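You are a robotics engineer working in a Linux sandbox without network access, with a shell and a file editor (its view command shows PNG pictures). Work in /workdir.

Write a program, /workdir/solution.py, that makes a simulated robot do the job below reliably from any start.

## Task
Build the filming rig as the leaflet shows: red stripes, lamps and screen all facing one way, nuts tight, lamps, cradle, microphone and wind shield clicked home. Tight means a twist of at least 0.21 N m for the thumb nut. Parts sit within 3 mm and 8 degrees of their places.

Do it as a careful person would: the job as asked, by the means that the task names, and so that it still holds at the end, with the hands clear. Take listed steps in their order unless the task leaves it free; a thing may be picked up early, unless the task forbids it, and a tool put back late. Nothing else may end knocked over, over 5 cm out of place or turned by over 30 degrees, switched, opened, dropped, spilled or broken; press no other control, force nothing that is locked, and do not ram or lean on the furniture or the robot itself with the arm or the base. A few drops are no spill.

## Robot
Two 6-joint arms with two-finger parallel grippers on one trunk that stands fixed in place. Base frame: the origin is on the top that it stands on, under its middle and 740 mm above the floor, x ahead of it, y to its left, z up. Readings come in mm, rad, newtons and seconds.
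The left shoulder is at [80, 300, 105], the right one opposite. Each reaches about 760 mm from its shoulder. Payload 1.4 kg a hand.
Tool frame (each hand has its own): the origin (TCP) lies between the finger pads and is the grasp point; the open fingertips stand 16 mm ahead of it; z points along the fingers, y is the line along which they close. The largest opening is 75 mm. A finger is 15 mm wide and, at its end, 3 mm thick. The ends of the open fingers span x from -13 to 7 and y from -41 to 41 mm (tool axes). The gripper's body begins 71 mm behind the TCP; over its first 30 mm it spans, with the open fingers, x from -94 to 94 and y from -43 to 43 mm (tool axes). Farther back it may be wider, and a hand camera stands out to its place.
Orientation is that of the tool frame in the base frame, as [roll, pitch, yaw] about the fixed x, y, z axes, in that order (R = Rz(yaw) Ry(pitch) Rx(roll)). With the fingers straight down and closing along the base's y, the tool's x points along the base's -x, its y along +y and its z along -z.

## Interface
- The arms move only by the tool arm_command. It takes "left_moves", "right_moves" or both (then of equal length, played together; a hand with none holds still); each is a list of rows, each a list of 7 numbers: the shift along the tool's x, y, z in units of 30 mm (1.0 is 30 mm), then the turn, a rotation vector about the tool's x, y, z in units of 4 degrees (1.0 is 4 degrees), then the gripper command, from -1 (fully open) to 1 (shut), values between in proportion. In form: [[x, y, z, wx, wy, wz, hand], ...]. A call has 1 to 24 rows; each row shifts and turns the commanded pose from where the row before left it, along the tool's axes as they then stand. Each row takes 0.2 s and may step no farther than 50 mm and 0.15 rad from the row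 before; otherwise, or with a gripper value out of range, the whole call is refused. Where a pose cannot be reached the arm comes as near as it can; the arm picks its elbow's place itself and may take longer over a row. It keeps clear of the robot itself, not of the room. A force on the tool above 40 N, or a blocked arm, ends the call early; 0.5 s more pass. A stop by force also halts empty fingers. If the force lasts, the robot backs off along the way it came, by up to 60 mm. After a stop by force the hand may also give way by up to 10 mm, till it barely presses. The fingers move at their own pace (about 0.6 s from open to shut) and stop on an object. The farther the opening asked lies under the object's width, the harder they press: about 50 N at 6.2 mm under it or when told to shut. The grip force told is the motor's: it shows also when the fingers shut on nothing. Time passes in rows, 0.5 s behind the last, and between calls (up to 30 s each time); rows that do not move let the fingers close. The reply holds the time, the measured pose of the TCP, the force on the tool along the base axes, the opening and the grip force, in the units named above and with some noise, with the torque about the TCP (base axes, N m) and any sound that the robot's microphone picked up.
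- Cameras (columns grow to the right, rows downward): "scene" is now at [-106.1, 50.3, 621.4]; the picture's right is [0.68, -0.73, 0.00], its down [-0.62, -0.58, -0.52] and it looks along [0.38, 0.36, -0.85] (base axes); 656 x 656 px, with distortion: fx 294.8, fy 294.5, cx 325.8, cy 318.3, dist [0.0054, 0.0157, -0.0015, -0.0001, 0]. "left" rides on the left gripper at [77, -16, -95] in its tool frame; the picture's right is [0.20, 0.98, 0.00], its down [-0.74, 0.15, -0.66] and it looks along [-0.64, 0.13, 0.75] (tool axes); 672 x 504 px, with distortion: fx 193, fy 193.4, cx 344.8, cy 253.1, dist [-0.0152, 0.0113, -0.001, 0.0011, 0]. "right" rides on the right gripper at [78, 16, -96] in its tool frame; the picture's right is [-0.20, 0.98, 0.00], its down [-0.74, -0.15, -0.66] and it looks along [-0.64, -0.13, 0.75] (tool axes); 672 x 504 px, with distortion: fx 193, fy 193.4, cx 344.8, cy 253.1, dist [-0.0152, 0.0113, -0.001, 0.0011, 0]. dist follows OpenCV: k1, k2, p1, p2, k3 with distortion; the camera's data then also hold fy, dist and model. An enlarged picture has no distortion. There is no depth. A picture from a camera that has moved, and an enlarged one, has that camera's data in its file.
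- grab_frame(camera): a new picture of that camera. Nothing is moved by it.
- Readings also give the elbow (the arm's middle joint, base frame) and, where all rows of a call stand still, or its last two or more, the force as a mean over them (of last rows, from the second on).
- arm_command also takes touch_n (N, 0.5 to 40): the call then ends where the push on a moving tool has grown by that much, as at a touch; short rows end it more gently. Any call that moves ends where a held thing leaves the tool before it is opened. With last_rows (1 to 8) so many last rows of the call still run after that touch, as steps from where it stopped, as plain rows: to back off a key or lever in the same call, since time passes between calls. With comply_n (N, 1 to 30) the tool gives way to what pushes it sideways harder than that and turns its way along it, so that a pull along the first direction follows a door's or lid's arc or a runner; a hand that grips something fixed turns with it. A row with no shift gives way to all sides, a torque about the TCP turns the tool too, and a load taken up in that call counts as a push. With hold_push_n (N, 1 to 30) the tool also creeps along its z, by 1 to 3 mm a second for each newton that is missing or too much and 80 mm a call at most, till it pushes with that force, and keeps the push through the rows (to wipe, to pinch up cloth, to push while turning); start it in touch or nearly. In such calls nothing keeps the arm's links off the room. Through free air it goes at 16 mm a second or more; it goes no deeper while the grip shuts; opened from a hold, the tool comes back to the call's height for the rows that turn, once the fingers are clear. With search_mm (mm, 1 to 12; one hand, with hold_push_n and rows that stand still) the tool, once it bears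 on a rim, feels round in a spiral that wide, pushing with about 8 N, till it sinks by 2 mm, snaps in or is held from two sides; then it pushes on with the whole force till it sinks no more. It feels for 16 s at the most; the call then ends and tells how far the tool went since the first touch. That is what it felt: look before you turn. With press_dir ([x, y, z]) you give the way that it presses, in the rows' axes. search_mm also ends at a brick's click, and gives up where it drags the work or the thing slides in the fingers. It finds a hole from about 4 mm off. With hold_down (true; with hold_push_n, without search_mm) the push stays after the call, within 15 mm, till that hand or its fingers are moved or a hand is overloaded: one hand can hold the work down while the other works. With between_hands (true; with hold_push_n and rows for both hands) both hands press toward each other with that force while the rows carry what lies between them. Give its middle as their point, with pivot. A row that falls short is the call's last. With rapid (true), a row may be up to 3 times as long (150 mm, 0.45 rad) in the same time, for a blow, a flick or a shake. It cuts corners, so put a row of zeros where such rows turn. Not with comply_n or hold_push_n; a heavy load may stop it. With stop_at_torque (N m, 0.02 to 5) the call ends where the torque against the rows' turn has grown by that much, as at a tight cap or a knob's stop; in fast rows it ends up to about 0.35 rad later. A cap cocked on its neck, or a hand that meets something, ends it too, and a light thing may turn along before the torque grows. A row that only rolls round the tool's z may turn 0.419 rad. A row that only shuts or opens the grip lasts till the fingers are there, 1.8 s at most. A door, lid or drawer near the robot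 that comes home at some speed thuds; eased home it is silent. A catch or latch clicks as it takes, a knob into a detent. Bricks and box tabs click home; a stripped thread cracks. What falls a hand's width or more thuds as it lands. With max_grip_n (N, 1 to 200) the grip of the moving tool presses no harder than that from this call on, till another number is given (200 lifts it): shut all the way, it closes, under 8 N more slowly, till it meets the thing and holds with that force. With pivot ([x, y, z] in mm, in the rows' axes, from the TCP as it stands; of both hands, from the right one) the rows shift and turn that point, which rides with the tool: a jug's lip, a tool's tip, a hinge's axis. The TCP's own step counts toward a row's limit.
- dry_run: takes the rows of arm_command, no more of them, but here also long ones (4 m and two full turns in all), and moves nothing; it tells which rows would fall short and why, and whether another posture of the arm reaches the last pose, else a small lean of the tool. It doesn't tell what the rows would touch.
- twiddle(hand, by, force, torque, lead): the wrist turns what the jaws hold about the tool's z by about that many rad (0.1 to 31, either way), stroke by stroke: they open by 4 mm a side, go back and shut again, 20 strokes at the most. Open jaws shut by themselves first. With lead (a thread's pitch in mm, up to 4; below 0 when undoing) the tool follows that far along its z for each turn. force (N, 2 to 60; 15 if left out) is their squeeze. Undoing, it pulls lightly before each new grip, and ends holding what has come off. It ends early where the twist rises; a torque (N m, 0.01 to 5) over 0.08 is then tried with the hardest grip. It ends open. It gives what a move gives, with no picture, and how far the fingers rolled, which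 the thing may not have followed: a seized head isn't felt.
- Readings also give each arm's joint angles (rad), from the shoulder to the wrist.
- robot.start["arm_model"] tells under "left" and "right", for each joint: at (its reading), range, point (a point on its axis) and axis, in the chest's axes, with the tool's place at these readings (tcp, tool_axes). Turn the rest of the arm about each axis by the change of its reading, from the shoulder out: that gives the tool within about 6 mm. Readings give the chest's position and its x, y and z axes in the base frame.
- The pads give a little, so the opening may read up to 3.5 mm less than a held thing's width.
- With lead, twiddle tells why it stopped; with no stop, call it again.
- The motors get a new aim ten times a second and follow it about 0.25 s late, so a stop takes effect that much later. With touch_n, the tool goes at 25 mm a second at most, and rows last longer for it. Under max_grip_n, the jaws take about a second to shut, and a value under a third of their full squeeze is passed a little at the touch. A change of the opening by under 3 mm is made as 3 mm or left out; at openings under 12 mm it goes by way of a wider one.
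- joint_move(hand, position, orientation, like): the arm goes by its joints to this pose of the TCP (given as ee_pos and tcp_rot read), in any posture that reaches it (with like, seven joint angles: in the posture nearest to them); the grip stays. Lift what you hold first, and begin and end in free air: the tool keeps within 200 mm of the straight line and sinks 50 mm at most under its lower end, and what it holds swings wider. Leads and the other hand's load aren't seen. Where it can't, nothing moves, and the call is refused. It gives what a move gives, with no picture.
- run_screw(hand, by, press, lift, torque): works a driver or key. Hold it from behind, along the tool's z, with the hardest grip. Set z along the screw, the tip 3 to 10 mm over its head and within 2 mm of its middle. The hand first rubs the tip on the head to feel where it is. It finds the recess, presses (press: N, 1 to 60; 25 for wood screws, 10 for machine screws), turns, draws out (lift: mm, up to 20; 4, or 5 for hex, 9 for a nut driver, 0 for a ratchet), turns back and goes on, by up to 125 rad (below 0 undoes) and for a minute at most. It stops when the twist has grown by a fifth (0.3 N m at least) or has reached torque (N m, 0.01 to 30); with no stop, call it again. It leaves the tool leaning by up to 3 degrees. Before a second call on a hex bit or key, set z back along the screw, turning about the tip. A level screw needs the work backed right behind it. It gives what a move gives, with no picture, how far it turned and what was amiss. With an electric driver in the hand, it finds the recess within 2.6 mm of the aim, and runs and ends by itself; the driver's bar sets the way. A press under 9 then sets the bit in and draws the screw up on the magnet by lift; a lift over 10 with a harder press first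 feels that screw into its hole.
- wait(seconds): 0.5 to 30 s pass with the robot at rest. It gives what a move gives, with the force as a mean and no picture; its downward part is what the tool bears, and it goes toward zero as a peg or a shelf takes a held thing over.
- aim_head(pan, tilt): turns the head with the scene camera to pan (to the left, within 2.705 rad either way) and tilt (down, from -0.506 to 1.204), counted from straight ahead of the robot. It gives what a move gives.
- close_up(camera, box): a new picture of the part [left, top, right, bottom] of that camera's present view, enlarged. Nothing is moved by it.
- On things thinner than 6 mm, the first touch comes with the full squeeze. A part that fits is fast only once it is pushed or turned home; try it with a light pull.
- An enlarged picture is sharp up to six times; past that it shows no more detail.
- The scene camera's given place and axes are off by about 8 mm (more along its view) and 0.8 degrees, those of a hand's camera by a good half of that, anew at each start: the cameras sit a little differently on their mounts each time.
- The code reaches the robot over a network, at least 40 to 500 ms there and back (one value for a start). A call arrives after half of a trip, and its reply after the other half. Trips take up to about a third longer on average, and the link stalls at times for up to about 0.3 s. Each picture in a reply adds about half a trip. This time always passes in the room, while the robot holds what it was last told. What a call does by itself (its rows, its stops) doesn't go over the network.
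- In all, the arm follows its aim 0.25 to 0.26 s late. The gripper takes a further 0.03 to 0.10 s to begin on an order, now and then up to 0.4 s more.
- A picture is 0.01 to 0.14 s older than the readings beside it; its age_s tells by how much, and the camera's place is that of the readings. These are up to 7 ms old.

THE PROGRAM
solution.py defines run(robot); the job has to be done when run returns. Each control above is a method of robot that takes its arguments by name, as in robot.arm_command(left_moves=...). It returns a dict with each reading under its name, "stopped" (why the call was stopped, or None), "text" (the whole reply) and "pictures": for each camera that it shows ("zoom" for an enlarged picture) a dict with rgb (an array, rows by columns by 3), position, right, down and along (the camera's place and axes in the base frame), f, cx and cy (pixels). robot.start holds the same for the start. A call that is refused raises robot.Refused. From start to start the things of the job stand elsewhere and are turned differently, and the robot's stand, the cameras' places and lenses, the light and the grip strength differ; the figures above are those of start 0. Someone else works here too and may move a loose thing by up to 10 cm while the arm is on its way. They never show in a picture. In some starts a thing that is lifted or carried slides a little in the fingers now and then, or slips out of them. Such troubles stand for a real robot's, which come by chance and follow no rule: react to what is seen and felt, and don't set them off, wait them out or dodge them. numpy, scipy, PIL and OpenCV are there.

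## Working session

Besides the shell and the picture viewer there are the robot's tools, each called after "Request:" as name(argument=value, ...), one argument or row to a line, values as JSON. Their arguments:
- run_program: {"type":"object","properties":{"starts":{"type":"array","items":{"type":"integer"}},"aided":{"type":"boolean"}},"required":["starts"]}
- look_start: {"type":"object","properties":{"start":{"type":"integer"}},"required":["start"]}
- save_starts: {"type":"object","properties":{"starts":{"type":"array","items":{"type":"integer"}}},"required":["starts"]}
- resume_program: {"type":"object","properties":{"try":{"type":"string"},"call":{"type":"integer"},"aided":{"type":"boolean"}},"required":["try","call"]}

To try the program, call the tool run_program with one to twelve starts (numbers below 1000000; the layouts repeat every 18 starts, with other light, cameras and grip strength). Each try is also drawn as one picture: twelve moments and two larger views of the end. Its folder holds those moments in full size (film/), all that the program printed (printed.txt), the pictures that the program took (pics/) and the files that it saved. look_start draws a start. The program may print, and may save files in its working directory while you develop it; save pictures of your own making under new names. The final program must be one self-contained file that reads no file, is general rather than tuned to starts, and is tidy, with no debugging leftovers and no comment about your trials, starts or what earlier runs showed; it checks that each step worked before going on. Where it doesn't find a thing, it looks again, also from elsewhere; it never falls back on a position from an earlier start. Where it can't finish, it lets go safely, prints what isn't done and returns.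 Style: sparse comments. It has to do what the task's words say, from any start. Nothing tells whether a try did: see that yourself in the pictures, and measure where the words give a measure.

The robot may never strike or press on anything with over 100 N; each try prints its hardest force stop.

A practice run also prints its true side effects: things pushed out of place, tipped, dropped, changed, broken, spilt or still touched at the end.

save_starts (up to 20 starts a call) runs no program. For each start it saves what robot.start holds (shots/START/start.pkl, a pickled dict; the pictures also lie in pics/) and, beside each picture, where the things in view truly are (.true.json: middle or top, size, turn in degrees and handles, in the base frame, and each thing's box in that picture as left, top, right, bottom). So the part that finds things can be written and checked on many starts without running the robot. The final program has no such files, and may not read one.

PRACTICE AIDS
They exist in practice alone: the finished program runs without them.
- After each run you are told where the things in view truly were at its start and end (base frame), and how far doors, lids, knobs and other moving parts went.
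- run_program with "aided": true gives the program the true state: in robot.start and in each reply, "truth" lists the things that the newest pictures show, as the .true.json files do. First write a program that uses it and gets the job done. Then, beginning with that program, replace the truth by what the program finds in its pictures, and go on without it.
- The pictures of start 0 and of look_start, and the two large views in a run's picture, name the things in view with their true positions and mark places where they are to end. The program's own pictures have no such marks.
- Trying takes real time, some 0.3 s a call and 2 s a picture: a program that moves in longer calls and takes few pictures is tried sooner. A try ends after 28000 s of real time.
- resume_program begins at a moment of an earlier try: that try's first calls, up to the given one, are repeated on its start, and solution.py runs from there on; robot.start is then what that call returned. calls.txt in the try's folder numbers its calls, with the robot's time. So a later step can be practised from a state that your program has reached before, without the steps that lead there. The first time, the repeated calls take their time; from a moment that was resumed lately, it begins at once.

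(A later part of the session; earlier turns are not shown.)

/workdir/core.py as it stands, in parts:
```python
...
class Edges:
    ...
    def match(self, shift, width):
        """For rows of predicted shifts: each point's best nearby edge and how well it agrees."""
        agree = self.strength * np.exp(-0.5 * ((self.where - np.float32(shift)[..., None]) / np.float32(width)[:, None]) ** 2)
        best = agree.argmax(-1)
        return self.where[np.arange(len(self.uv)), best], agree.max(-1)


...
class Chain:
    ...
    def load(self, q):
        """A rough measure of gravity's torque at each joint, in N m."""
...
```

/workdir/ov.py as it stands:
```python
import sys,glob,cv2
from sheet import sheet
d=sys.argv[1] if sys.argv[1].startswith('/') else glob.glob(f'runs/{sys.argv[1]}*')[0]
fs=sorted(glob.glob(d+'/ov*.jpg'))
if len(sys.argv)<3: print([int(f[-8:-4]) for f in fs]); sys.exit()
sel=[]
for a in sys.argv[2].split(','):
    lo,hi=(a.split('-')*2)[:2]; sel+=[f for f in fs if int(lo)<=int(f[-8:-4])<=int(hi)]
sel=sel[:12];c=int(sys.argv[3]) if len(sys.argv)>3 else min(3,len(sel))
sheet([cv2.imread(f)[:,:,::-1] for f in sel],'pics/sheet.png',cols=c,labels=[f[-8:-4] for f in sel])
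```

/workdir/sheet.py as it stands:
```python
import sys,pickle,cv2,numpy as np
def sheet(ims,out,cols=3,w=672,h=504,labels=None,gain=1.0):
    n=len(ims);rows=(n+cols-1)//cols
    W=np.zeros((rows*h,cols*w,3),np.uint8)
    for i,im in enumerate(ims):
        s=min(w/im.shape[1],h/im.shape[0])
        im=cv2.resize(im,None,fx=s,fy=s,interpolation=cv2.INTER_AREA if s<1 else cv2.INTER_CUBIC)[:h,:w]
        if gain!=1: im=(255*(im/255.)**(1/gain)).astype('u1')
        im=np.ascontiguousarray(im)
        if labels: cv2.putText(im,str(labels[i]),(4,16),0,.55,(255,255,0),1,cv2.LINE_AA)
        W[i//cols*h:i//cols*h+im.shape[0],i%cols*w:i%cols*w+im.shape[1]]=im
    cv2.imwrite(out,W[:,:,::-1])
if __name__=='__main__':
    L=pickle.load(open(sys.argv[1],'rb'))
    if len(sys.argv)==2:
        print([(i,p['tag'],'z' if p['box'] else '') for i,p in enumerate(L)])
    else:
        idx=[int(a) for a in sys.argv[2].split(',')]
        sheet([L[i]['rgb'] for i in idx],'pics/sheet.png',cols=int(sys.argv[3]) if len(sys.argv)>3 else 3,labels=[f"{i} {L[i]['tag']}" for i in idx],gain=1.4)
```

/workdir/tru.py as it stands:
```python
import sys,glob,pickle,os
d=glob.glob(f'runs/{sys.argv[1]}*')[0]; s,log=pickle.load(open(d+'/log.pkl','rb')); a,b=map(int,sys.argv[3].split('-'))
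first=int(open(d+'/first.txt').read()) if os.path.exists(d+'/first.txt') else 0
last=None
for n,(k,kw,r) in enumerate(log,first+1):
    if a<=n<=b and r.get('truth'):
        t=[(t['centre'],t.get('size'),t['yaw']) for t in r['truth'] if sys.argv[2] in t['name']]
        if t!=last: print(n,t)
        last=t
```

View /workdir/pics/sheet.png

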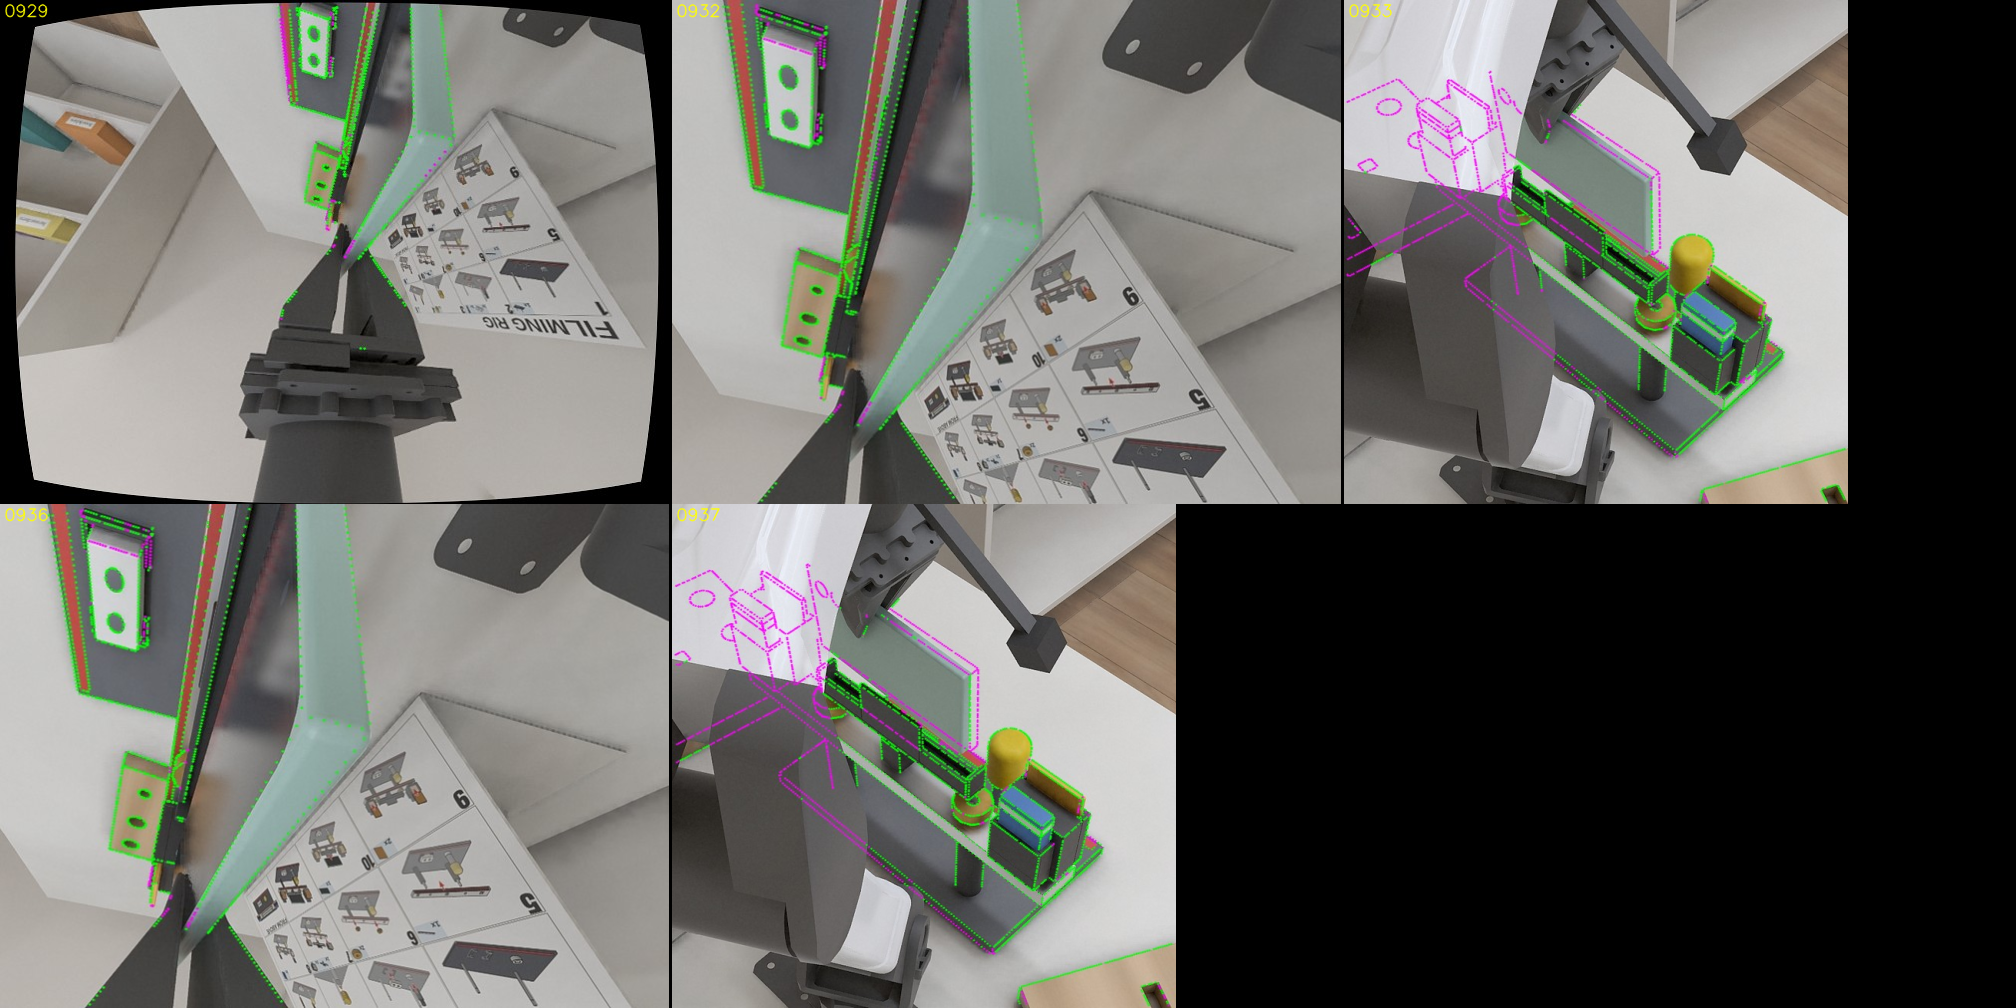

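```bash
cd /workdir; cat dev.py; python3 ov.py 031_start1001 987,988,1001,1002,1006,1010 3; python3 tru.py 031_start1001 phone 925-1040 | cut -c1-200
```

```text
"""Dev harness: logs replies, draws fits, compares with truth."""
import sys,os,pickle,time,traceback
sys.path.insert(0,'/workdir')
import core
from core import *
np.set_printoptions(precision=2,suppress=True,linewidth=190)
class Proxy:
    def __init__(s,robot): s._r=robot; s.start=robot.start; s.Refused=robot.Refused; s.n=0; s.log=[]; s.truth={}; s.npic=0; s.times={}; s.note(robot.start)
    def note(s,r):
        if r.get('truth'): s.last_truth=r['truth']
    def __getattr__(s,k):
        if k.startswith('_'): raise AttributeError(k)
        f=getattr(s._r,k)
        def call(**kw):
            s.n+=1; t=time.time()
            try: r=f(**kw)
            except s.Refused as e: s.n-=1; print(f'   [{s.n}] REFUSED',k,str(e)[:300]); raise
            s.note(r); s.times[k]=s.times.get(k,np.zeros(2))+(1,time.time()-t)
            if r.get('pictures'): s.npic+=1
            s.log.append((k,kw,r))
            if r.get('stopped') : print(f'   [{s.n}] STOP',r['stopped'])
            for key in r:
                if 'sound' in key or 'heard' in key: print(f'   [{s.n}] SOUND',key,r[key])
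            return r
        return call
class Replay:
    class Refused(Exception): pass
    def __init__(s,path): s.start,s.rec=pickle.load(open(path,'rb')); s.i=0
    def __getattr__(s,k):
        if k.startswith('_'): raise AttributeError(k)
        def call(**kw):
            if s.i>=len(s.rec): raise SystemExit('end of log')
            if k=='wait' and s.rec[s.i][0]!='wait':
                STATE['R'].n-=1; return next(r for _,_,r in s.rec[s.i-1::-1] if 'left_ee_pos' in r)
            kk,_,r=s.rec[s.i]; s.i+=1
            if kk!=k: raise SystemExit(f'diverged at {s.i}: {k} vs {kk}')
            return r
        return call
def overlay(world,view,bodies,s=1):
    im=(255*np.clip(view.rgb*0.8,0,1)**(1/1.4)).astype('u1')
    if s!=1: im=cv2.resize(im,None,fx=s,fy=s,interpolation=cv2.INTER_CUBIC)
    bl=[b for b in world.known() if b is not view.camera]
    if bodies:
        e=Edges(view,bodies,bl,most=4000)
        if len(e.uv):
            e.measure(np.full(len(e.uv),4.)); ag=e.match(np.zeros(len(e.uv)),np.maximum(1.0,0.4*view.f[0]/e.depth))[1]
            for (u,v),a in zip((e.uv+.5)*s-.5,ag):
                cv2.circle(im,(int(u*16),int(v*16)),11,(0,255,0) if a>.3 else (255,0,255),-1,cv2.LINE_AA,4)
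    return im
STATE={'view':None,'R':None,'world':None,'out':'.','verbose':True}
def flush():
    v=STATE['view']
    if v is not None:
        w=STATE['world']
        im=overlay(w,v,[b for b in w.known() if b.kind not in('camera','tool')])
        cv2.imwrite(f"{STATE['out']}/ov{v.n:04d}.jpg",im[:,:,::-1],[1,90]); STATE['view']=None
def hook(R):
    STATE['R']=R
    if getattr(core,'_hooked',0): return
    core._hooked=1
    pic=Eye.picture
    def picture(s,*a,**k):
        flush(); v=pic(s,*a,**k); v.n=STATE['R'].n; STATE['view']=v; STATE['world']=s.world; return v
    Eye.picture=picture
    take=Arm.take
    def take2(s,r): flush(); take(s,r)
    Arm.take=take2
    play=Arm.play
    def play2(s,*a,**k):
        try: play(s,*a,**k)
        finally:
            seat=STATE.get('seat'); who='/'.join(f.name for f in traceback.extract_stack()[-4:-1])
            held=seat is not None and seat.body.parent is s.tool and norm(seat.offset())<130
            print(f'  [{STATE["R"].n}] t{s.reply["time_s"]:.0f} {who} at',s.pose[:3,3].round(),'F',np.round(s.reply[s.side+'_force']),'gap',s.gap,s.squeeze,*(('OFF',seat.offset().round(1),(between(seat.pose,seat.body.pose)[3:]/DEG).round(1)) if held else ()),*extra(s.reply))
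    Arm.play=play2
    fit=Eye.fit
    def fit2(s,view,bodies,*a,**k):
        b=bodies[0]; rel=inv(view.pose)@b.pose; t=time.time(); r=fit(s,view,bodies,*a,**k)
        d=between(b.pose,view.pose@rel)
        seat=STATE.get('seat')
        if r==r and (STATE['verbose']>1 or r<.45 or seat is not None and b in (seat.body.root,seat.body,seat.parent.root)): print(f'   [{getattr(view,"n",0)}] fit {b.kind}+{len(bodies)-1} {r:.2f} moved {-d[:3].round(1)} {norm(d[3:])/DEG:.1f}deg {time.time()-t:.1f}s')
        return r
    Eye.fit=fit2
    agreement=Eye.agreement
    def agreement2(s,view,body):
        r=agreement(s,view,body); print(f'   [{getattr(view,"n",0)}] agreement {body.kind} {r:.2f}'); return r
    Eye.agreement=agreement2
    twist=Arm.twist
    def twist2(s,*a):
        r=twist(s,*a); print(f'      twist {r:.2f} torque',s.reply[s.side+'_torque']); return r
    Arm.twist=twist2
    find=Eye.find
    def find2(s,view,body,*a,**k):
        t=time.time(); r=find(s,view,body,*a,**k)
        if r or STATE['verbose']>1: print(f'   [{getattr(view,"n",0)}] find {body.kind} {r}',body.pose[:3,3].round() if r else '',round(yaw_of(body.pose)) if r else '',f'{time.time()-t:.1f}s')
        return r
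    Eye.find=find2
def save(R,name='log.pkl'):
    flush(); pickle.dump((R.start,R.log),open(name,'wb'))
def report(B):
    for l in B.world.limbs: print('errors',l.errors[0]/DEG,l.errors[1]/DEG,l.errors[3]*[1,1,1,57,57,57],l.camera.local[:3,3])
    T=inv(B.base.pose) if B.base.local is not None else np.eye(4)
    for b in B.standing(): print('  ',b.kind,None if b.local is None else ((T@b.pose)[:3,3].round(1),float(round(yaw_of(T@b.pose),1))))
def quiet():
    STATE['stdout']=sys.stdout; sys.stdout=open('dev.txt','w',buffering=1)
def loud(*a):
    print(*a)
    if STATE.get('stdout') is not None: print(*a,file=STATE['stdout'])
class Pk(pickle.Pickler):
    def persistent_id(s,o):
        if isinstance(o,Proxy): return 'robot'
        if isinstance(o,Shape):
            for k,v in SHAPES.items():
                if v is o: return k
def checkpoint(B,tag):
    flush(); R=STATE['R']
    with open(f'ck{R.n:04d}.pkl','wb') as f: Pk(f).dump(B)
    print(f'== [{R.n}] t={max(a.reply["time_s"] for a in B.world.limbs):.0f} {tag}')
def restore(R,run,n):
    import glob
    u=pickle.Unpickler(open(glob.glob(f'/workdir/runs/{run}*')[0]+f'/ck{n:04d}.pkl','rb')) if False else None
    class U(pickle.Unpickler):
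        def persistent_load(s,k): return R if k=='robot' else SHAPES[k]
    R.n=n
    d=glob.glob(f'/workdir/runs/{run}*')[0]; B=U(open(d+f'/ck{n:04d}.pkl','rb')).load()
    if not hasattr(B,'head'):
        for a,e in B.eyes.items(): e.robot,e.name=R,a.side
        keep=R.start; R.start=pickle.load(open(d+'/log.pkl','rb'))[0]
        B.head=Eye(R,B.world,'scene',B.world.add('head',None,pose_of(R.start['pictures']['scene']),8,0.8)); R.start=keep
        B.world.loosen(B.head.camera,0,(0,0,3),frame(B.left.chain.foot))
    for a in B.arms:
        a.settled=False
        if not hasattr(a,'snags'): a.errand,a.snags=a.pose,[]
    return B
def extra(r): return [l for l in r['text'].split('\n') if l and not l.startswith(('left_','right_','chest','head','time','left joints','right joints','truth'))]
def st(a,tag=''):
    print(f'  [{STATE["R"].n}] t{a.reply["time_s"]:.0f} {tag} read',a.read[:3,3].round(1),'lead',between(a.read,a.aim)[:3].round(1),'F',a.reply[a.side+'_force'],'gap',a.gap,*extra(a.reply))
def rel(body,seat):
    d=between(seat,body.pose); return d[:3].round(2),(d[3:]/DEG).round(1)
def offline(run,n):
    """Builder from checkpoint n with a replay of the later calls."""
    import glob
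    d=glob.glob(f'/workdir/runs/{run}*')[0]; rp=Replay(d+'/log.pkl'); R=Proxy(rp)
    first=int(open(d+'/first.txt').read()) if os.path.exists(d+'/first.txt') else 0
    os.makedirs('/tmp/ov',exist_ok=True); STATE['out']='/tmp/ov'; hook(R)
    B=restore(R,run,n); rp.i=n-first
    for a in B.arms: a.settled=False
    return B,R
def feed(B,R,upto,look=None):
    """Feeds logged replies to the world without planning; look(view) is called for each picture."""
    rp=R._r
    while R.n<upto and rp.i<len(rp.rec):
        k,kw,r=rp.rec[rp.i]; a=B.right if ('right_moves' in kw or kw.get('camera')=='right' or kw.get('hand')=='right') else B.left
        if k=='wait':
            r=R.wait(**kw)
            for a in B.arms: a.take(r); a.settled=True
        elif kw.get('camera')=='scene': B.look_with_head(B.phone)
        elif k in('grab_frame','close_up'):
            (look or B.look)(a,None if k=='grab_frame' else np.zeros((1,3)))
        else: a.take(getattr(R,k)(**kw))
925 [([139.0, 701.0, 71.0], [147.0, 9.0, 71.0], 82.0), ([200.0, 400.0, 131.0], [156.0, 20.0, 74.0], 90.0), ([270.0, 350.0, 55.0], [22.0, 22.0, 81.0], 15.0)]
926 [([265.0, 471.0, 413.0], [147.0, 9.0, 71.0], 94.0), ([200.0, 400.0, 131.0], [156.0, 20.0, 74.0], 90.0), ([270.0, 350.0, 55.0], [22.0, 22.0, 81.0], 15.0)]
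927 [([196.0, 407.0, 225.0], [147.0, 9.0, 71.0], 89.0), ([200.0, 400.0, 131.0], [156.0, 20.0, 74.0], 90.0), ([270.0, 350.0, 55.0], [22.0, 22.0, 81.0], 15.0)]
928 [([195.0, 406.0, 225.0], [147.0, 9.0, 71.0], 89.0), ([200.0, 400.0, 131.0], [156.0, 20.0, 74.0], 90.0), ([270.0, 350.0, 55.0], [22.0, 22.0, 81.0], 15.0)]
930 [([195.0, 403.0, 210.0], [147.0, 9.0, 71.0], 89.0), ([200.0, 400.0, 131.0], [156.0, 20.0, 74.0], 90.0), ([270.0, 350.0, 55.0], [22.0, 22.0, 81.0], 15.0)]
934 [([196.0, 403.0, 207.0], [147.0, 9.0, 71.0], 89.0), ([200.0, 400.0, 131.0], [156.0, 20.0, 74.0], 90.0), ([270.0, 350.0, 55.0], [22.0, 22.0, 81.0], 15.0)]
938 [([198.0, 403.0, 203.0], [147.0, 9.0, 71.0], 89.0), ([200.0, 400.0, 131.0], [156.0, 20.0, 74.0], 90.0), ([270.0, 350.0, 55.0], [22.0, 22.0, 81.0], 15.0)]
940 [([200.0, 405.0, 192.0], [147.0, 9.0, 71.0], 89.0), ([200.0, 400.0, 131.0], [156.0, 20.0, 74.0], 90.0), ([270.0, 350.0, 55.0], [22.0, 22.0, 81.0], 15.0)]
941 [([201.0, 405.0, 185.0], [147.0, 9.0, 71.0], 89.0), ([200.0, 400.0, 131.0], [156.0, 20.0, 74.0], 90.0), ([270.0, 350.0, 55.0], [22.0, 22.0, 81.0], 15.0)]
942 [([201.0, 407.0, 184.0], [147.0, 9.0, 71.0], 89.0), ([200.0, 400.0, 131.0], [156.0, 20.0, 74.0], 90.0), ([270.0, 350.0, 55.0], [22.0, 22.0, 81.0], 15.0)]
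943 [([201.0, 406.0, 184.0], [147.0, 9.0, 71.0], 89.0), ([200.0, 400.0, 131.0], [156.0, 20.0, 74.0], 90.0), ([270.0, 350.0, 55.0], [22.0, 22.0, 81.0], 15.0)]
945 [([199.0, 404.0, 206.0], [147.0, 9.0, 71.0], 89.0), ([200.0, 400.0, 131.0], [156.0, 20.0, 74.0], 90.0), ([270.0, 350.0, 55.0], [22.0, 22.0, 81.0], 15.0)]
949 [([197.0, 404.0, 206.0], [147.0, 9.0, 71.0], 89.0), ([200.0, 400.0, 131.0], [156.0, 20.0, 74.0], 90.0), ([270.0, 350.0, 55.0], [22.0, 22.0, 81.0], 15.0)]
953 [([197.0, 404.0, 205.0], [147.0, 9.0, 71.0], 89.0), ([200.0, 400.0, 131.0], [156.0, 20.0, 74.0], 90.0), ([270.0, 350.0, 55.0], [22.0, 22.0, 81.0], 15.0)]
955 [([198.0, 404.0, 204.0], [147.0, 9.0, 71.0], 88.0), ([200.0, 400.0, 131.0], [156.0, 20.0, 74.0], 90.0), ([270.0, 350.0, 55.0], [22.0, 22.0, 81.0], 15.0)]
956 [([200.0, 403.0, 198.0], [147.0, 9.0, 71.0], 89.0), ([200.0, 400.0, 131.0], [156.0, 20.0, 74.0], 90.0), ([270.0, 350.0, 55.0], [22.0, 22.0, 81.0], 15.0)]
957 [([200.0, 403.0, 187.0], [147.0, 9.0, 71.0], 89.0), ([200.0, 400.0, 131.0], [156.0, 20.0, 74.0], 90.0), ([270.0, 350.0, 55.0], [22.0, 22.0, 81.0], 15.0)]
958 [([200.0, 405.0, 185.0], [147.0, 9.0, 71.0], 89.0), ([200.0, 400.0, 131.0], [156.0, 20.0, 74.0], 90.0), ([270.0, 350.0, 55.0], [22.0, 22.0, 81.0], 15.0)]
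959 [([201.0, 408.0, 185.0], [147.0, 9.0, 71.0], 89.0), ([200.0, 400.0, 131.0], [156.0, 20.0, 74.0], 90.0), ([270.0, 350.0, 55.0], [22.0, 22.0, 81.0], 15.0)]
960 [([201.0, 407.0, 184.0], [147.0, 9.0, 71.0], 89.0), ([200.0, 400.0, 131.0], [156.0, 20.0, 74.0], 90.0), ([270.0, 350.0, 55.0], [22.0, 22.0, 81.0], 15.0)]
961 [([201.0, 408.0, 184.0], [147.0, 9.0, 71.0], 89.0), ([200.0, 400.0, 131.0], [156.0, 20.0, 74.0], 90.0), ([270.0, 350.0, 55.0], [22.0, 22.0, 81.0], 15.0)]
962 [([198.0, 404.0, 205.0], [147.0, 9.0, 71.0], 89.0), ([200.0, 400.0, 131.0], [156.0, 20.0, 74.0], 90.0), ([270.0, 350.0, 55.0], [22.0, 22.0, 81.0], 15.0)]
963 [([197.0, 404.0, 205.0], [147.0, 9.0, 71.0], 89.0), ([200.0, 400.0, 131.0], [156.0, 20.0, 74.0], 90.0), ([270.0, 350.0, 55.0], [22.0, 22.0, 81.0], 15.0)]
970 [([196.0, 404.0, 205.0], [147.0, 9.0, 71.0], 89.0), ([200.0, 400.0, 131.0], [156.0, 20.0, 74.0], 90.0), ([270.0, 350.0, 55.0], [22.0, 22.0, 81.0], 15.0)]
972 [([197.0, 405.0, 205.0], [147.0, 9.0, 71.0], 88.0), ([200.0, 400.0, 131.0], [156.0, 20.0, 74.0], 90.0), ([270.0, 350.0, 55.0], [22.0, 22.0, 81.0], 15.0)]
973 [([196.0, 405.0, 204.0], [147.0, 9.0, 71.0], 89.0), ([200.0, 400.0, 131.0], [156.0, 20.0, 74.0], 90.0), ([270.0, 350.0, 55.0], [22.0, 22.0, 81.0], 15.0)]
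974 [([197.0, 404.0, 204.0], [147.0, 9.0, 71.0], 89.0), ([200.0, 400.0, 131.0], [156.0, 20.0, 74.0], 90.0), ([270.0, 350.0, 55.0], [22.0, 22.0, 81.0], 15.0)]
975 [([199.0, 404.0, 198.0], [147.0, 9.0, 71.0], 89.0), ([200.0, 400.0, 131.0], [156.0, 20.0, 74.0], 90.0), ([270.0, 350.0, 55.0], [22.0, 22.0, 81.0], 15.0)]
976 [([200.0, 404.0, 187.0], [147.0, 9.0, 71.0], 89.0), ([200.0, 400.0, 131.0], [156.0, 20.0, 74.0], 90.0), ([270.0, 350.0, 55.0], [22.0, 22.0, 81.0], 15.0)]
977 [([200.0, 407.0, 185.0], [147.0, 9.0, 71.0], 89.0), ([200.0, 400.0, 131.0], [156.0, 20.0, 74.0], 90.0), ([270.0, 350.0, 55.0], [22.0, 22.0, 81.0], 15.0)]
978 [([200.0, 408.0, 185.0], [147.0, 9.0, 71.0], 89.0), ([200.0, 400.0, 131.0], [156.0, 20.0, 74.0], 90.0), ([270.0, 350.0, 55.0], [22.0, 22.0, 81.0], 15.0)]
979 [([200.0, 407.0, 185.0], [147.0, 9.0, 71.0], 89.0), ([200.0, 400.0, 131.0], [156.0, 20.0, 74.0], 90.0), ([270.0, 350.0, 55.0], [22.0, 22.0, 81.0], 15.0)]
981 [([196.0, 402.0, 206.0], [147.0, 9.0, 71.0], 89.0), ([200.0, 400.0, 131.0], [156.0, 20.0, 74.0], 90.0), ([270.0, 350.0, 55.0], [22.0, 22.0, 81.0], 15.0)]
989 [([198.0, 402.0, 203.0], [147.0, 9.0, 71.0], 89.0), ([200.0, 400.0, 131.0], [156.0, 20.0, 74.0], 90.0), ([270.0, 350.0, 55.0], [22.0, 22.0, 81.0], 15.0)]
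991 [([200.0, 401.0, 194.0], [147.0, 9.0, 71.0], 89.0), ([200.0, 400.0, 131.0], [156.0, 20.0, 74.0], 90.0), ([270.0, 350.0, 55.0], [22.0, 22.0, 81.0], 15.0)]
992 [([200.0, 401.0, 185.0], [147.0, 9.0, 71.0], 89.0), ([200.0, 400.0, 131.0], [156.0, 20.0, 74.0], 90.0), ([270.0, 350.0, 55.0], [22.0, 22.0, 81.0], 15.0)]
993 [([201.0, 400.0, 176.0], [147.0, 9.0, 71.0], 89.0), ([200.0, 400.0, 131.0], [156.0, 20.0, 74.0], 90.0), ([270.0, 350.0, 55.0], [22.0, 22.0, 81.0], 15.0)]
994 [([200.0, 400.0, 171.0], [147.0, 9.0, 71.0], 90.0), ([200.0, 400.0, 131.0], [156.0, 20.0, 74.0], 90.0), ([270.0, 350.0, 55.0], [22.0, 22.0, 81.0], 15.0)]
996 [([200.0, 400.0, 170.0], [147.0, 9.0, 71.0], 90.0), ([200.0, 400.0, 131.0], [156.0, 20.0, 74.0], 90.0), ([270.0, 350.0, 55.0], [22.0, 22.0, 81.0], 15.0)]
997 [([200.0, 400.0, 171.0], [147.0, 9.0, 71.0], 90.0), ([200.0, 400.0, 131.0], [156.0, 20.0, 74.0], 90.0), ([270.0, 350.0, 55.0], [22.0, 22.0, 81.0], 15.0)]
998 [([200.0, 400.0, 170.0], [147.0, 9.0, 71.0], 90.0), ([200.0, 400.0, 131.0], [156.0, 20.0, 74.0], 90.0), ([270.0, 350.0, 55.0], [22.0, 22.0, 81.0], 15.0)]
1004 [([200.0, 399.0, 170.0], [147.0, 9.0, 71.0], 90.0), ([200.0, 400.0, 131.0], [156.0, 20.0, 74.0], 90.0), ([270.0, 350.0, 55.0], [22.0, 22.0, 81.0], 15.0)]
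1008 [([216.0, 399.0, 167.0], [147.0, 9.0, 71.0], 90.0), ([200.0, 400.0, 131.0], [156.0, 20.0, 74.0], 90.0), ([270.0, 350.0, 55.0], [22.0, 22.0, 81.0], 15.0)]
1009 [([217.0, 399.0, 167.0], [147.0, 9.0, 71.0], 90.0), ([200.0, 400.0, 131.0], [156.0, 20.0, 74.0], 90.0), ([270.0, 350.0, 55.0], [22.0, 22.0, 81.0], 15.0)]
1012 [([245.0, 478.0, 30.0], [147.0, 9.0, 71.0], 85.0), ([200.0, 400.0, 131.0], [156.0, 20.0, 74.0], 90.0), ([270.0, 350.0, 55.0], [22.0, 22.0, 81.0], 15.0)]
```

View /workdir/pics/sheet.png

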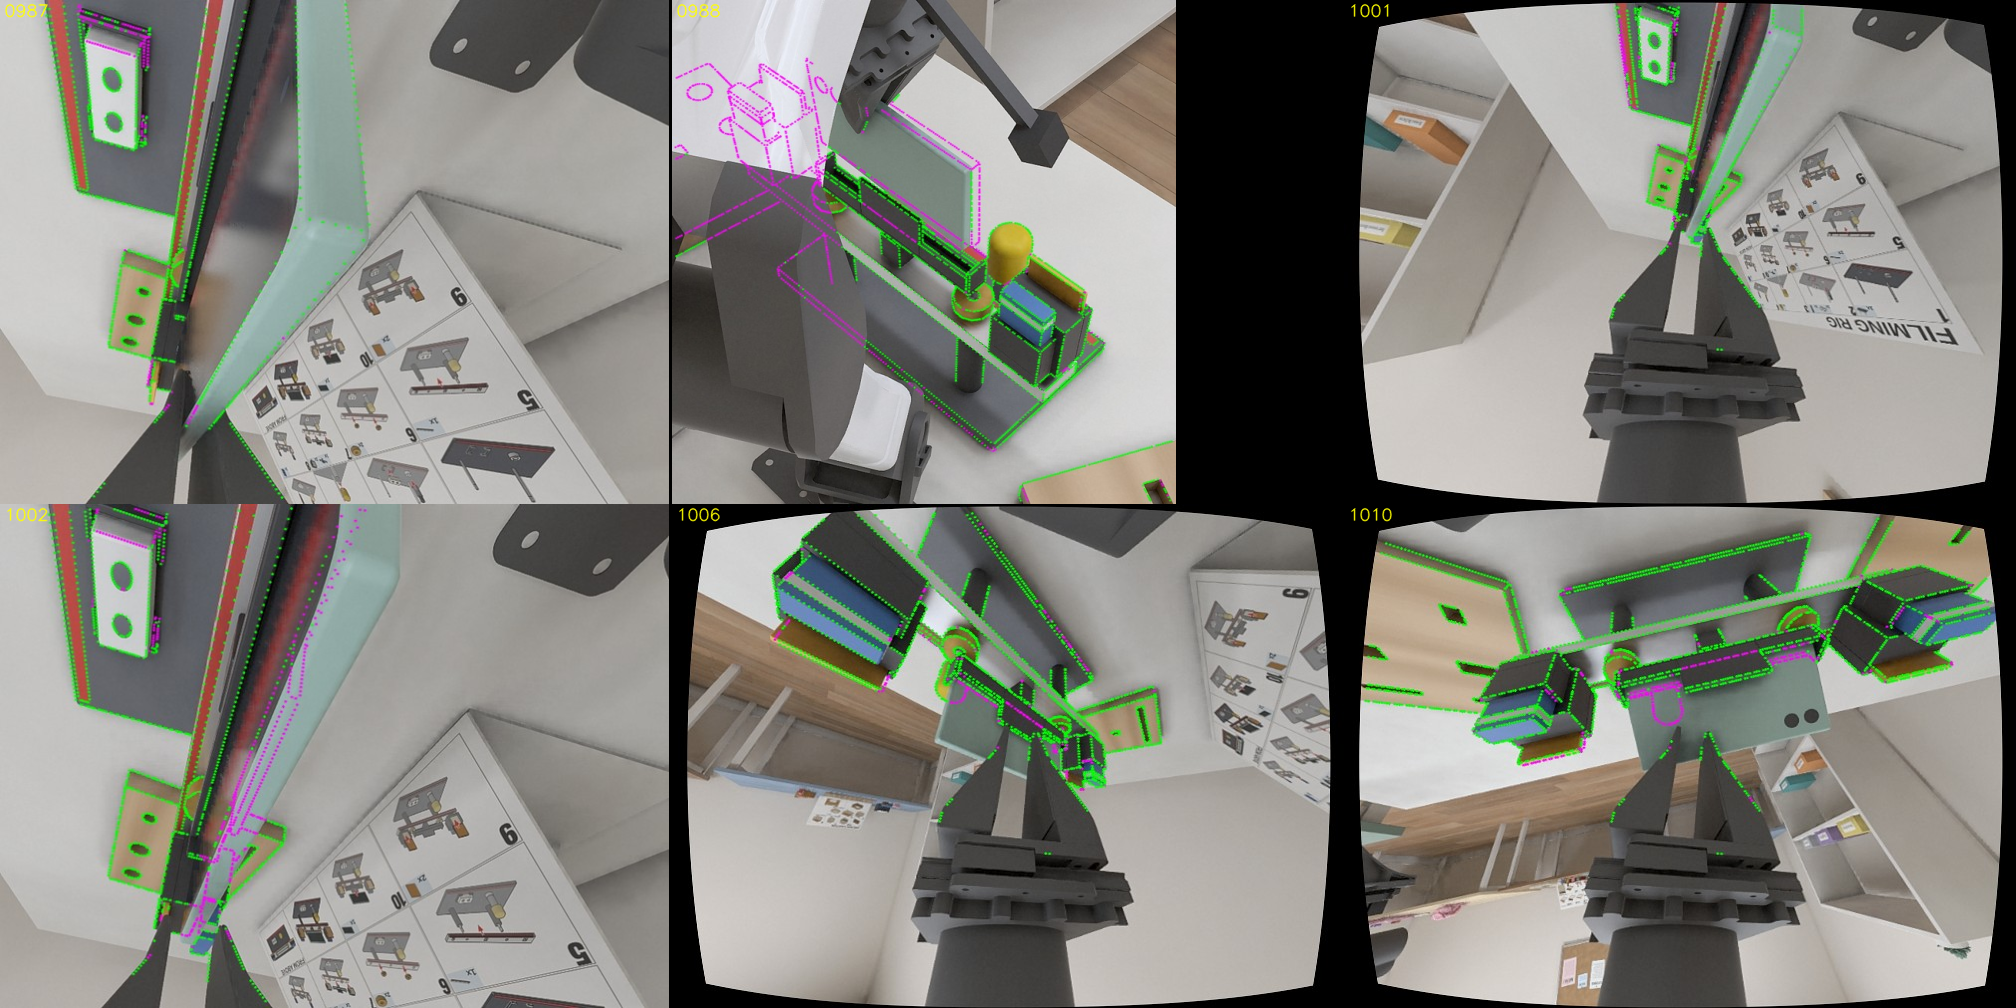

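```bash
cd /workdir; cat src/30_vision.py; cat src/40_arm.py; cat old/sol_log.py; grep -h "fit phone" runs/03[01]*/dev.txt 2>/dev/null | wc -l
```

```text
def ramp(x, lo, hi):
    return np.clip((x - lo) / (hi - lo), 0, 1)


def paint_match(rgb, paint):
    """How well colours, as fractions of the table's white, match a paint."""
    r, g, b = np.moveaxis(np.log(rgb + 0.03), -1, 0)
    level, warm, pink = (r + g + b) / 3, r - b, r - g
    if paint in ("dark", "glass"):
        return ramp(level, -0.55, -0.85) * ramp(np.abs(warm), 0.65, 0.4)
    if paint == "grey":
        return ramp(level, -0.15, -0.35) * ramp(np.abs(warm), 0.5, 0.3)
    if paint == "light":
        return ramp(level, -1.0, -0.6) * ramp(np.abs(warm), 0.4, 0.25)
    if paint == "red":
        return ramp(pink, 0.25, 0.5) * ramp(g - b, 0.4, 0.25)
    if paint == "wood":
        return ramp(warm, 0.15, 0.3) * ramp(warm, 1.1, 0.85) * ramp(pink, 0.03, 0.1) * ramp(g - b, 0.03, 0.1)
    if paint == "blue":
        return ramp(warm, -0.1, -0.3)
    if paint == "orange":
        return ramp(warm, 0.65, 0.95) * ramp(g - b, 0.3, 0.5)
    if paint == "brass":
        return ramp(warm, 0.4, 0.65) * ramp(g - b, 0.2, 0.4) * ramp(pink, 0.08, 0.16)
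    if paint == "yellow":
        return ramp(g - b, 0.5, 0.9) * ramp(pink, 0.3, 0.2)
    if paint == "pale yellow":
        return ramp(g - b, 0.02, 0.12) * ramp(pink, 0.4, 0.3)
    if paint == "mint":
        return ramp(pink, -0.04, -0.12) * ramp(g - b, -0.15, -0.05)
    return np.ones_like(level)


def pose_of(picture):
    """A camera's pose as the readings have it: x right, y down, z along."""
    return frame(picture["position"], Rotation.from_matrix(np.c_[picture["right"], picture["down"], picture["along"]]).as_matrix())


class View:
    """A picture without distortion, its colours as fractions of white, seen by a camera at rest."""

    def __init__(self, picture, camera, white):
        rgb = np.ascontiguousarray(picture["rgb"])
        self.camera = camera
        self.f = np.array([picture["f"], picture.get("fy", picture["f"])])
        self.c = np.array([picture["cx"], picture["cy"]])
        self.size = np.array(rgb.shape[1::-1])
        if picture.get("dist") is not None:
            K = np.array([[self.f[0], 0, self.c[0]], [0, self.f[1], self.c[1]], [0, 0, 1]])
            maps = cv2.initUndistortRectifyMap(K, np.asarray(picture["dist"], float), None, K, tuple(self.size), cv2.CV_32FC1)
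            rgb = cv2.remap(rgb, *maps, cv2.INTER_CUBIC, borderValue=0)
            self.valid = cv2.remap(np.ones(rgb.shape[:2], np.uint8), *maps, cv2.INTER_NEAREST, borderValue=0)
        else:
            self.valid = np.ones(rgb.shape[:2], np.uint8)
        self.valid = cv2.erode(self.valid, np.ones((9, 9), np.uint8), borderValue=0)
        self.rgb = rgb / np.float32(white)

    @property
    def pose(self):
        return self.camera.pose

    def project(self, points):
        p = apply(inv(self.pose), points)
        return p[..., :2] / np.maximum(p[..., 2:], 1e-3) * self.f + self.c, p[..., 2]

    def inside(self, uv):
        col, row = np.clip(uv, 0, self.size - 1).astype(int).T
        return self.valid[row, col] > 0

    def rays(self, uv):
        d = (np.asarray(uv, float) - self.c) / self.f
        return np.concatenate([d, np.ones_like(d[..., :1])], -1) @ self.pose[:3, :3].T

    def on_plane(self, uv, z):
        d = self.rays(uv)
        return self.pose[:3, 3] + d * ((z - self.pose[2, 3]) / d[..., 2:])


class Edges:
    """The visible edge points of some bodies in a view, and the picture's edges near them."""

    def __init__(self, view, bodies, blockers, most=700):
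        eye = view.pose[:3, 3]
        parts = []
        for k, body in enumerate(bodies):
            s = body.shape.samples(apply(inv(body.pose), eye))
            R = body.pose[:3, :3]
            s = np.c_[apply(body.pose, s[:, :3]), s[:, 3:6] @ R.T, s[:, 6:9] @ R.T, s[:, 9:12] @ R.T,
                      s[:, 12], s[:, 13] + 1000 * k, np.full(len(s), k)]
            uv, depth = view.project(s[:, :3])
            keep = view.inside(uv) & (depth > 25)
            s, uv = s[keep], uv[keep]
            cell = np.floor(uv / 3) @ (1, 1000) + s[:, 13] * 1e6
            parts.append(s[np.sort(np.unique(cell, return_index=True)[1])])
        s = np.vstack(parts)
        hidden = np.zeros(len(s), bool)
        for other in blockers:
            T = inv(other.pose)
            own = np.array([b is other for b in bodies])[s[:, 14].astype(int)]
            for group, lift, margin in ((own, 0.3 + other.shape.bevel / 2, -0.05), (~own, 1.2, 0.6)):
                i = np.flatnonzero(group & ~hidden)
                hidden[i] = other.shape.hides(apply(T, s[i, :3] + lift * s[i, 9:12]), apply(T, eye), margin)
        s = s[~hidden]
        tangent = view.project(s[:, :3] + 0.1 * s[:, 3:6])[0] - view.project(s[:, :3])[0]
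        s = s[norm(tangent, axis=1) * view.project(s[:, :3])[1] > 0.02 * view.f[0]]
        if len(s) > most:
            per_edge = np.unique(s[:, 13], return_inverse=True, return_counts=True)
            chance = per_edge[2][per_edge[1]] ** -0.5
            total = np.floor(np.cumsum(np.minimum(1, chance * most / chance.sum())))
            s = s[np.diff(total, prepend=0) > 0]
        self.view, self.points, self.paint, self.owner = view, s[:, :3], s[:, 12], s[:, 14].astype(int)
        self.edge = np.unique(s[:, 13], return_inverse=True)[1]
        self.uv, self.depth = view.project(self.points)
        self.tangent = unit(view.project(self.points + 0.1 * s[:, 3:6])[0] - self.uv)
        n = self.tangent[:, ::-1] * (1, -1)
        side = ((view.project(self.points + 0.1 * s[:, 6:9])[0] - self.uv) * n).sum(1)
        self.normal = n = n * np.where(side < 0, -1, 1)[:, None]
        slope = np.c_[n * view.f, -((self.uv - view.c) * n).sum(1)] / self.depth[:, None]
        self.slope = slope @ view.pose[:3, :3].T

    def jacobian(self):
        return np.c_[self.slope, np.cross(self.points, self.slope)]

    def measure(self, reach, peaks=5):
        """Finds the strongest edges within reach (pixels) along each normal, with the right paint inside."""
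        self.step = step = float(np.clip(np.median(reach) / 18, 0.8, 4))
        half = int(min(reach.max() / step, 60)) + 5
        s = np.arange(-half, half + 1) * step
        image = cv2.GaussianBlur(self.view.rgb, (0, 0), 0.6 * step + 0.2)
        profile = 0
        for t in (-2, -1, 0, 1, 2):
            at = (self.uv + t * max(1, step / 2) * self.tangent)[:, None] + s[:, None] * self.normal[:, None]
            profile = profile + cv2.remap(image, at.astype(np.float32), None, cv2.INTER_LINEAR, borderMode=cv2.BORDER_REPLICATE) / 5
        change = profile[:, 2:] - profile[:, :-2]
        grad = norm(change, axis=2)
        level = np.maximum(profile[:, 2:], profile[:, :-2]).mean(2) + 0.12
        a, b, c = grad[:, :-2], grad[:, 1:-1], grad[:, 2:]
        where = s[2:-2] + step * np.clip(0.5 * (a - c) / np.minimum(a - 2 * b + c, -1e-9), -0.5, 0.5)
        contrast = (b / level[:, 1:-1]) ** 2
        strength = contrast / (contrast + 0.05 ** 2) * (b >= a) * (b > c) * (np.abs(where) < reach[:, None] + 2)
        for k in np.unique(self.paint).astype(int):
            rows = self.paint == k
            match = paint_match(profile[rows], PAINTS[k])
            inner = np.c_[match[:, 5:], match[:, -1]]
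            strength[rows] *= 0.05 + 0.95 * np.maximum(match[:, 4:], inner)
        near = strength * (1 - 0.3 * np.abs(where) / (reach[:, None] + 2))
        best = np.argsort(-near, axis=1)[:, :peaks]
        self.where = np.take_along_axis(where, best, 1).astype(np.float32)
        self.strength = np.take_along_axis(strength, best, 1).astype(np.float32)

    def match(self, shift, width):
        """For rows of predicted shifts: each point's best nearby edge and how well it agrees."""
        agree = self.strength * np.exp(-0.5 * ((self.where - np.float32(shift)[..., None]) / np.float32(width)[:, None]) ** 2)
        best = agree.argmax(-1)
        return self.where[np.arange(len(self.uv)), best], agree.max(-1)


def pose_in(reply, side):
    return frame(reply[side + "_ee_pos"], Rotation.from_euler("xyz", reply[side + "_tcp_rot"]).as_matrix())


class Chain:
    """An arm's kinematics, for many postures at once."""
    JOINTS = [0, 1, 3, 4, 5, 6]

    def __init__(self, start, side):
        model, chest = start["arm_model"][side], np.array(start["chest position"])
        self.mount = inv(pose_in(start, side)) @ pose_of(start["pictures"][side])
        self.at, self.range, point, axis = (np.array(model[key], float)[self.JOINTS]
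                                            for key in ("at", "range", "point", "axis"))
        self.point, self.axis = point + chest, unit(axis)
        self.tool = frame(model["tcp"] + chest, Rotation.from_matrix(np.transpose(model["tool_axes"])).as_matrix())
        self.foot = self.point[0] * (1, 1, 0)
        self.range[2, 0] = 26 * DEG     # a straight elbow is hard to steer

    def forward(self, q):
        """The tool's pose, and a point on each joint's axis with its direction."""
        q = np.asarray(q, float)
        T = np.tile(np.eye(4), q.shape[:-1] + (1, 1))
        points, axes = [], []
        for i, (point, axis) in enumerate(zip(self.point, self.axis)):
            points.append(T[..., :3, :3] @ point + T[..., :3, 3])
            axes.append(T[..., :3, :3] @ axis)
            K, angle = np.cross(np.eye(3), axis), (q[..., i] - self.at[i])[..., None, None]
            turn = np.tile(np.eye(4), q.shape[:-1] + (1, 1))
            turn[..., :3, :3] += np.sin(angle) * K + (1 - np.cos(angle)) * (K @ K)
            turn[..., :3, 3] = point - turn[..., :3, :3] @ point
            T = T @ turn
        return T @ self.tool, np.stack(points, -2), np.stack(axes, -2)

    def guess(self, goals):
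        """Rough joint angles, with the elbow up."""
        wrist = goals[:, :3] @ (-44, 0, -165, 1) - self.foot
        bearing, reach = np.arctan2(wrist[:, 1], wrist[:, 0]), norm(wrist[:, :2], axis=1)
        roll = wrap(np.arctan2(-goals[:, 0, 1], goals[:, 1, 1]) - bearing, 2 * np.pi)
        tilt = np.arctan2((goals[:, :2, 2] * unit(wrist[:, :2])).sum(1), -goals[:, 2, 2])
        shoulder, elbow, mirror = (reach - 275) / 270, 1.85 - (reach - 285) / 240, np.sign(self.axis[0, 2])
        return np.c_[mirror * bearing, shoulder, elbow, np.pi - tilt - shoulder - elbow, 0 * roll + np.pi / 2, -mirror * roll]

    def solve(self, goals, seed=None, within=0.1):
        """Joint angles for each goal, whatever the joints' ranges; NaN where the arm is too short."""
        goals = np.reshape(goals, (-1, 4, 4))
        q = np.array(np.broadcast_to(self.guess(goals) if seed is None else seed, (len(goals), 6)))
        for _ in range(25):
            T, points, axes = self.forward(q)
            miss = np.c_[goals[:, :3, 3] - T[:, :3, 3], 200 * rotvec(goals[:, :3, :3] @ T[:, :3, :3].swapaxes(1, 2))]
            if np.abs(miss).max() < 0.005:
                break
            J = np.concatenate([np.cross(axes, T[:, None, :3, 3] - points), 200 * axes], 2)
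            step = np.linalg.solve(J @ J.swapaxes(1, 2) + 25 * np.eye(6), J @ miss[..., None])[..., 0]
            q += step / np.maximum(1, np.abs(step).max(1, keepdims=True) / 0.5)
            q[:, 2] = np.maximum(q[:, 2], 0.1)
        return np.where(np.abs(miss).max(1, keepdims=True) < within, q, np.nan)

    def room(self, q):
        """How far the joints are from their limits, in degrees; the elbow's count half."""
        room = np.minimum(q - self.range[:, 0], self.range[:, 1] - q) * (1, 1, 0.5, 1, 1, 1)
        return np.nan_to_num(room.min(-1), nan=-9) / DEG

    def load(self, q):
        """A rough measure of gravity's torque at each joint, in N m."""
        T, points, axes = self.forward(q)
        hand = T[..., :3, :3] @ (-40, 0, -110) + T[..., :3, 3]
        lumps = [(points[..., 1:3, :].mean(-2), 13, 1), (points[..., 2:4, :].mean(-2), 10, 2),
                 (points[..., 4, :], 4.5, 3), (points[..., 5, :], 4, 4), (hand, 6, 5)]
        return sum((np.cross(at[..., None, :] - points, -EZ * weight / 1000) * axes).sum(-1) * (np.arange(6) <= joint)
                   for at, weight, joint in lumps)

    def self_gap(self, q):
        """How much room the camera and the gripper's body have from the arm's foot and upper arm."""
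        T, points, _ = self.forward(q)
        marks = np.array([self.mount[:3, 3]] + [(x, y, -85) for x in (-85, -40, 0) for y in (-35, 35)])
        marks = marks @ T[..., :3, :3].swapaxes(-1, -2) + T[..., None, :3, 3]
        gaps = []
        for a, b, radius in ((points[..., 1:2, :], points[..., 2:3, :], (62,) + (76,) * 6),
                             (self.foot, self.foot + 105 * EZ, (83,) + (93,) * 6)):
            along = np.clip(((marks - a) * (b - a)).sum(-1) / ((b - a) ** 2).sum(-1), 0, 1)
            gaps.append((norm(marks - a - along[..., None] * (b - a), axis=-1) - radius).min(-1))
        return np.minimum(*gaps)
import sys; sys.path.insert(0,'/workdir')
from dev import *
def run(robot):
    quiet(); R=Proxy(robot); hook(R); t0=time.time()
    recover=Builder.recover
    def recover2(B,body): checkpoint(B,f'{body.kind} trouble'); return recover(B,body)
    Builder.recover=recover2
    travel=Arm.travel
    def travel2(a,goal,*k,**kw):
        if STATE.get('seat') and STATE['seat'].body.kind in ('lamp','phone') and a.width: checkpoint(B,'travel')
        return travel(a,goal,*k,**kw)
    Arm.travel=travel2
    try:
        B=Builder(R); B.survey(); report(B); checkpoint(B,'survey')
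        for k,seat in enumerate(B.steps()):
            STATE['seat']=seat
            B.install(seat); checkpoint(B,f'{k} {seat.body.kind} done')
        B.park(); report(B); loud('finished')
    except Exception:
        print(traceback.format_exc()); loud(traceback.format_exc()[-200:])
    loud('calls',R.n,'pics',R.npic,'real',round(time.time()-t0))
    save(R)
278
```

```bash
cd /workdir; ls runs | tail -60 | tr '\n' ' '; echo; for d in runs/02[4-9]* runs/031*; do [ -f $d/dev.txt ] && python3 - "$d" <<'E'
import sys,re
d=sys.argv[1]; L=open(d+'/dev.txt').read().split('\n')
import pickle,os
if not os.path.exists(d+'/log.pkl'): sys.exit()
s,log=pickle.load(open(d+'/log.pkl','rb'))
first=int(open(d+'/first.txt').read()) if os.path.exists(d+'/first.txt') else 0
ns=[n for n,(k,kw,r) in enumerate(log,first+1) if kw.get('camera')=='scene']
out=[]
for n in ns[:4]:
    out.append(f'{n}:'+'/'.join(m.group(1) for l in L if (m:=re.match(rf'\s*\[{n}\] fit \S+ (\S+)',l))))
if ns: print(d[5:],len(ns),*out)
E
done
```

```text
024_start5 024_start6 024_start8 024_start9 025_start10 025_start13 025_start14 025_start16 025_start3 025_start7 025_start8 025_start9 026_start15 026_start17 027_start15 027_start17 027_start18 027_start19 027_start21 027_start23 028_start36 028_start37 028_start38 028_start39 028_start40 028_start41 028_start42 028_start44 028_start47 028_start48 028_start49 028_start52 029_start54 029_start55 029_start56 029_start57 029_start58 029_start61 029_start62 029_start63 029_start64 029_start66 029_start68 029_start69 030_start1000 030_start1001 030_start1002 030_start1003 030_start1004 030_start1005 030_start1006 030_start1007 030_start1008 030_start1009 030_start1010 030_start1011 031_start1001 031_start1002 031_start1004 031_start1007 
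027_start15 4 997:0.70/0.55 1001:0.71/0.50 1016:0.72/0.59 1020:0.71/0.58
027_start17 4 1083:0.74/0.50 1087:0.74/0.58 1100:0.76/0.60 1104:0.75/0.58
027_start18 2 1166:0.60/0.67 1170:0.61/0.65
027_start19 2 1114:0.55/0.62 1118:0.54/0.58
028_start36 2 990:0.54/0.64 994:0.54/0.56
028_start37 4 1063:0.72/0.72 1067:0.74/0.78 1085:0.72/0.77 1089:0.71/0.78
028_start38 2 1050:0.74/0.85 1054:0.74/0.85
028_start39 2 1009:0.31 1013:0.25
028_start40 2 1035:0.69/0.72 1039:0.69/0.74
028_start41 2 952:0.60/0.70 956:0.60/0.68
028_start42 2 941:0.61/0.61 945:0.62/0.65
028_start44 2 929:0.49/0.56 933:0.49/0.54
028_start47 2 937:0.64/0.67 941:0.61/0.62
028_start48 2 1014:0.72/0.86 1018:0.73/0.87
028_start49 2 989:0.70/0.74 993:0.69/0.70
028_start52 2 939:0.50/0.61 943:0.51/0.53
031_start1001 8 933:0.53/0.44 937:0.53/0.43 948:0.54/0.45 952:0.53/0.40
031_start1002 2 1015:0.72/0.86 1019:0.71/0.84
031_start1004 2 1004:0.72/0.88 1008:0.71/0.86
031_start1007 3 1018:0.70/0.89 1122:0.73/0.88 1126:0.73/0.88
```

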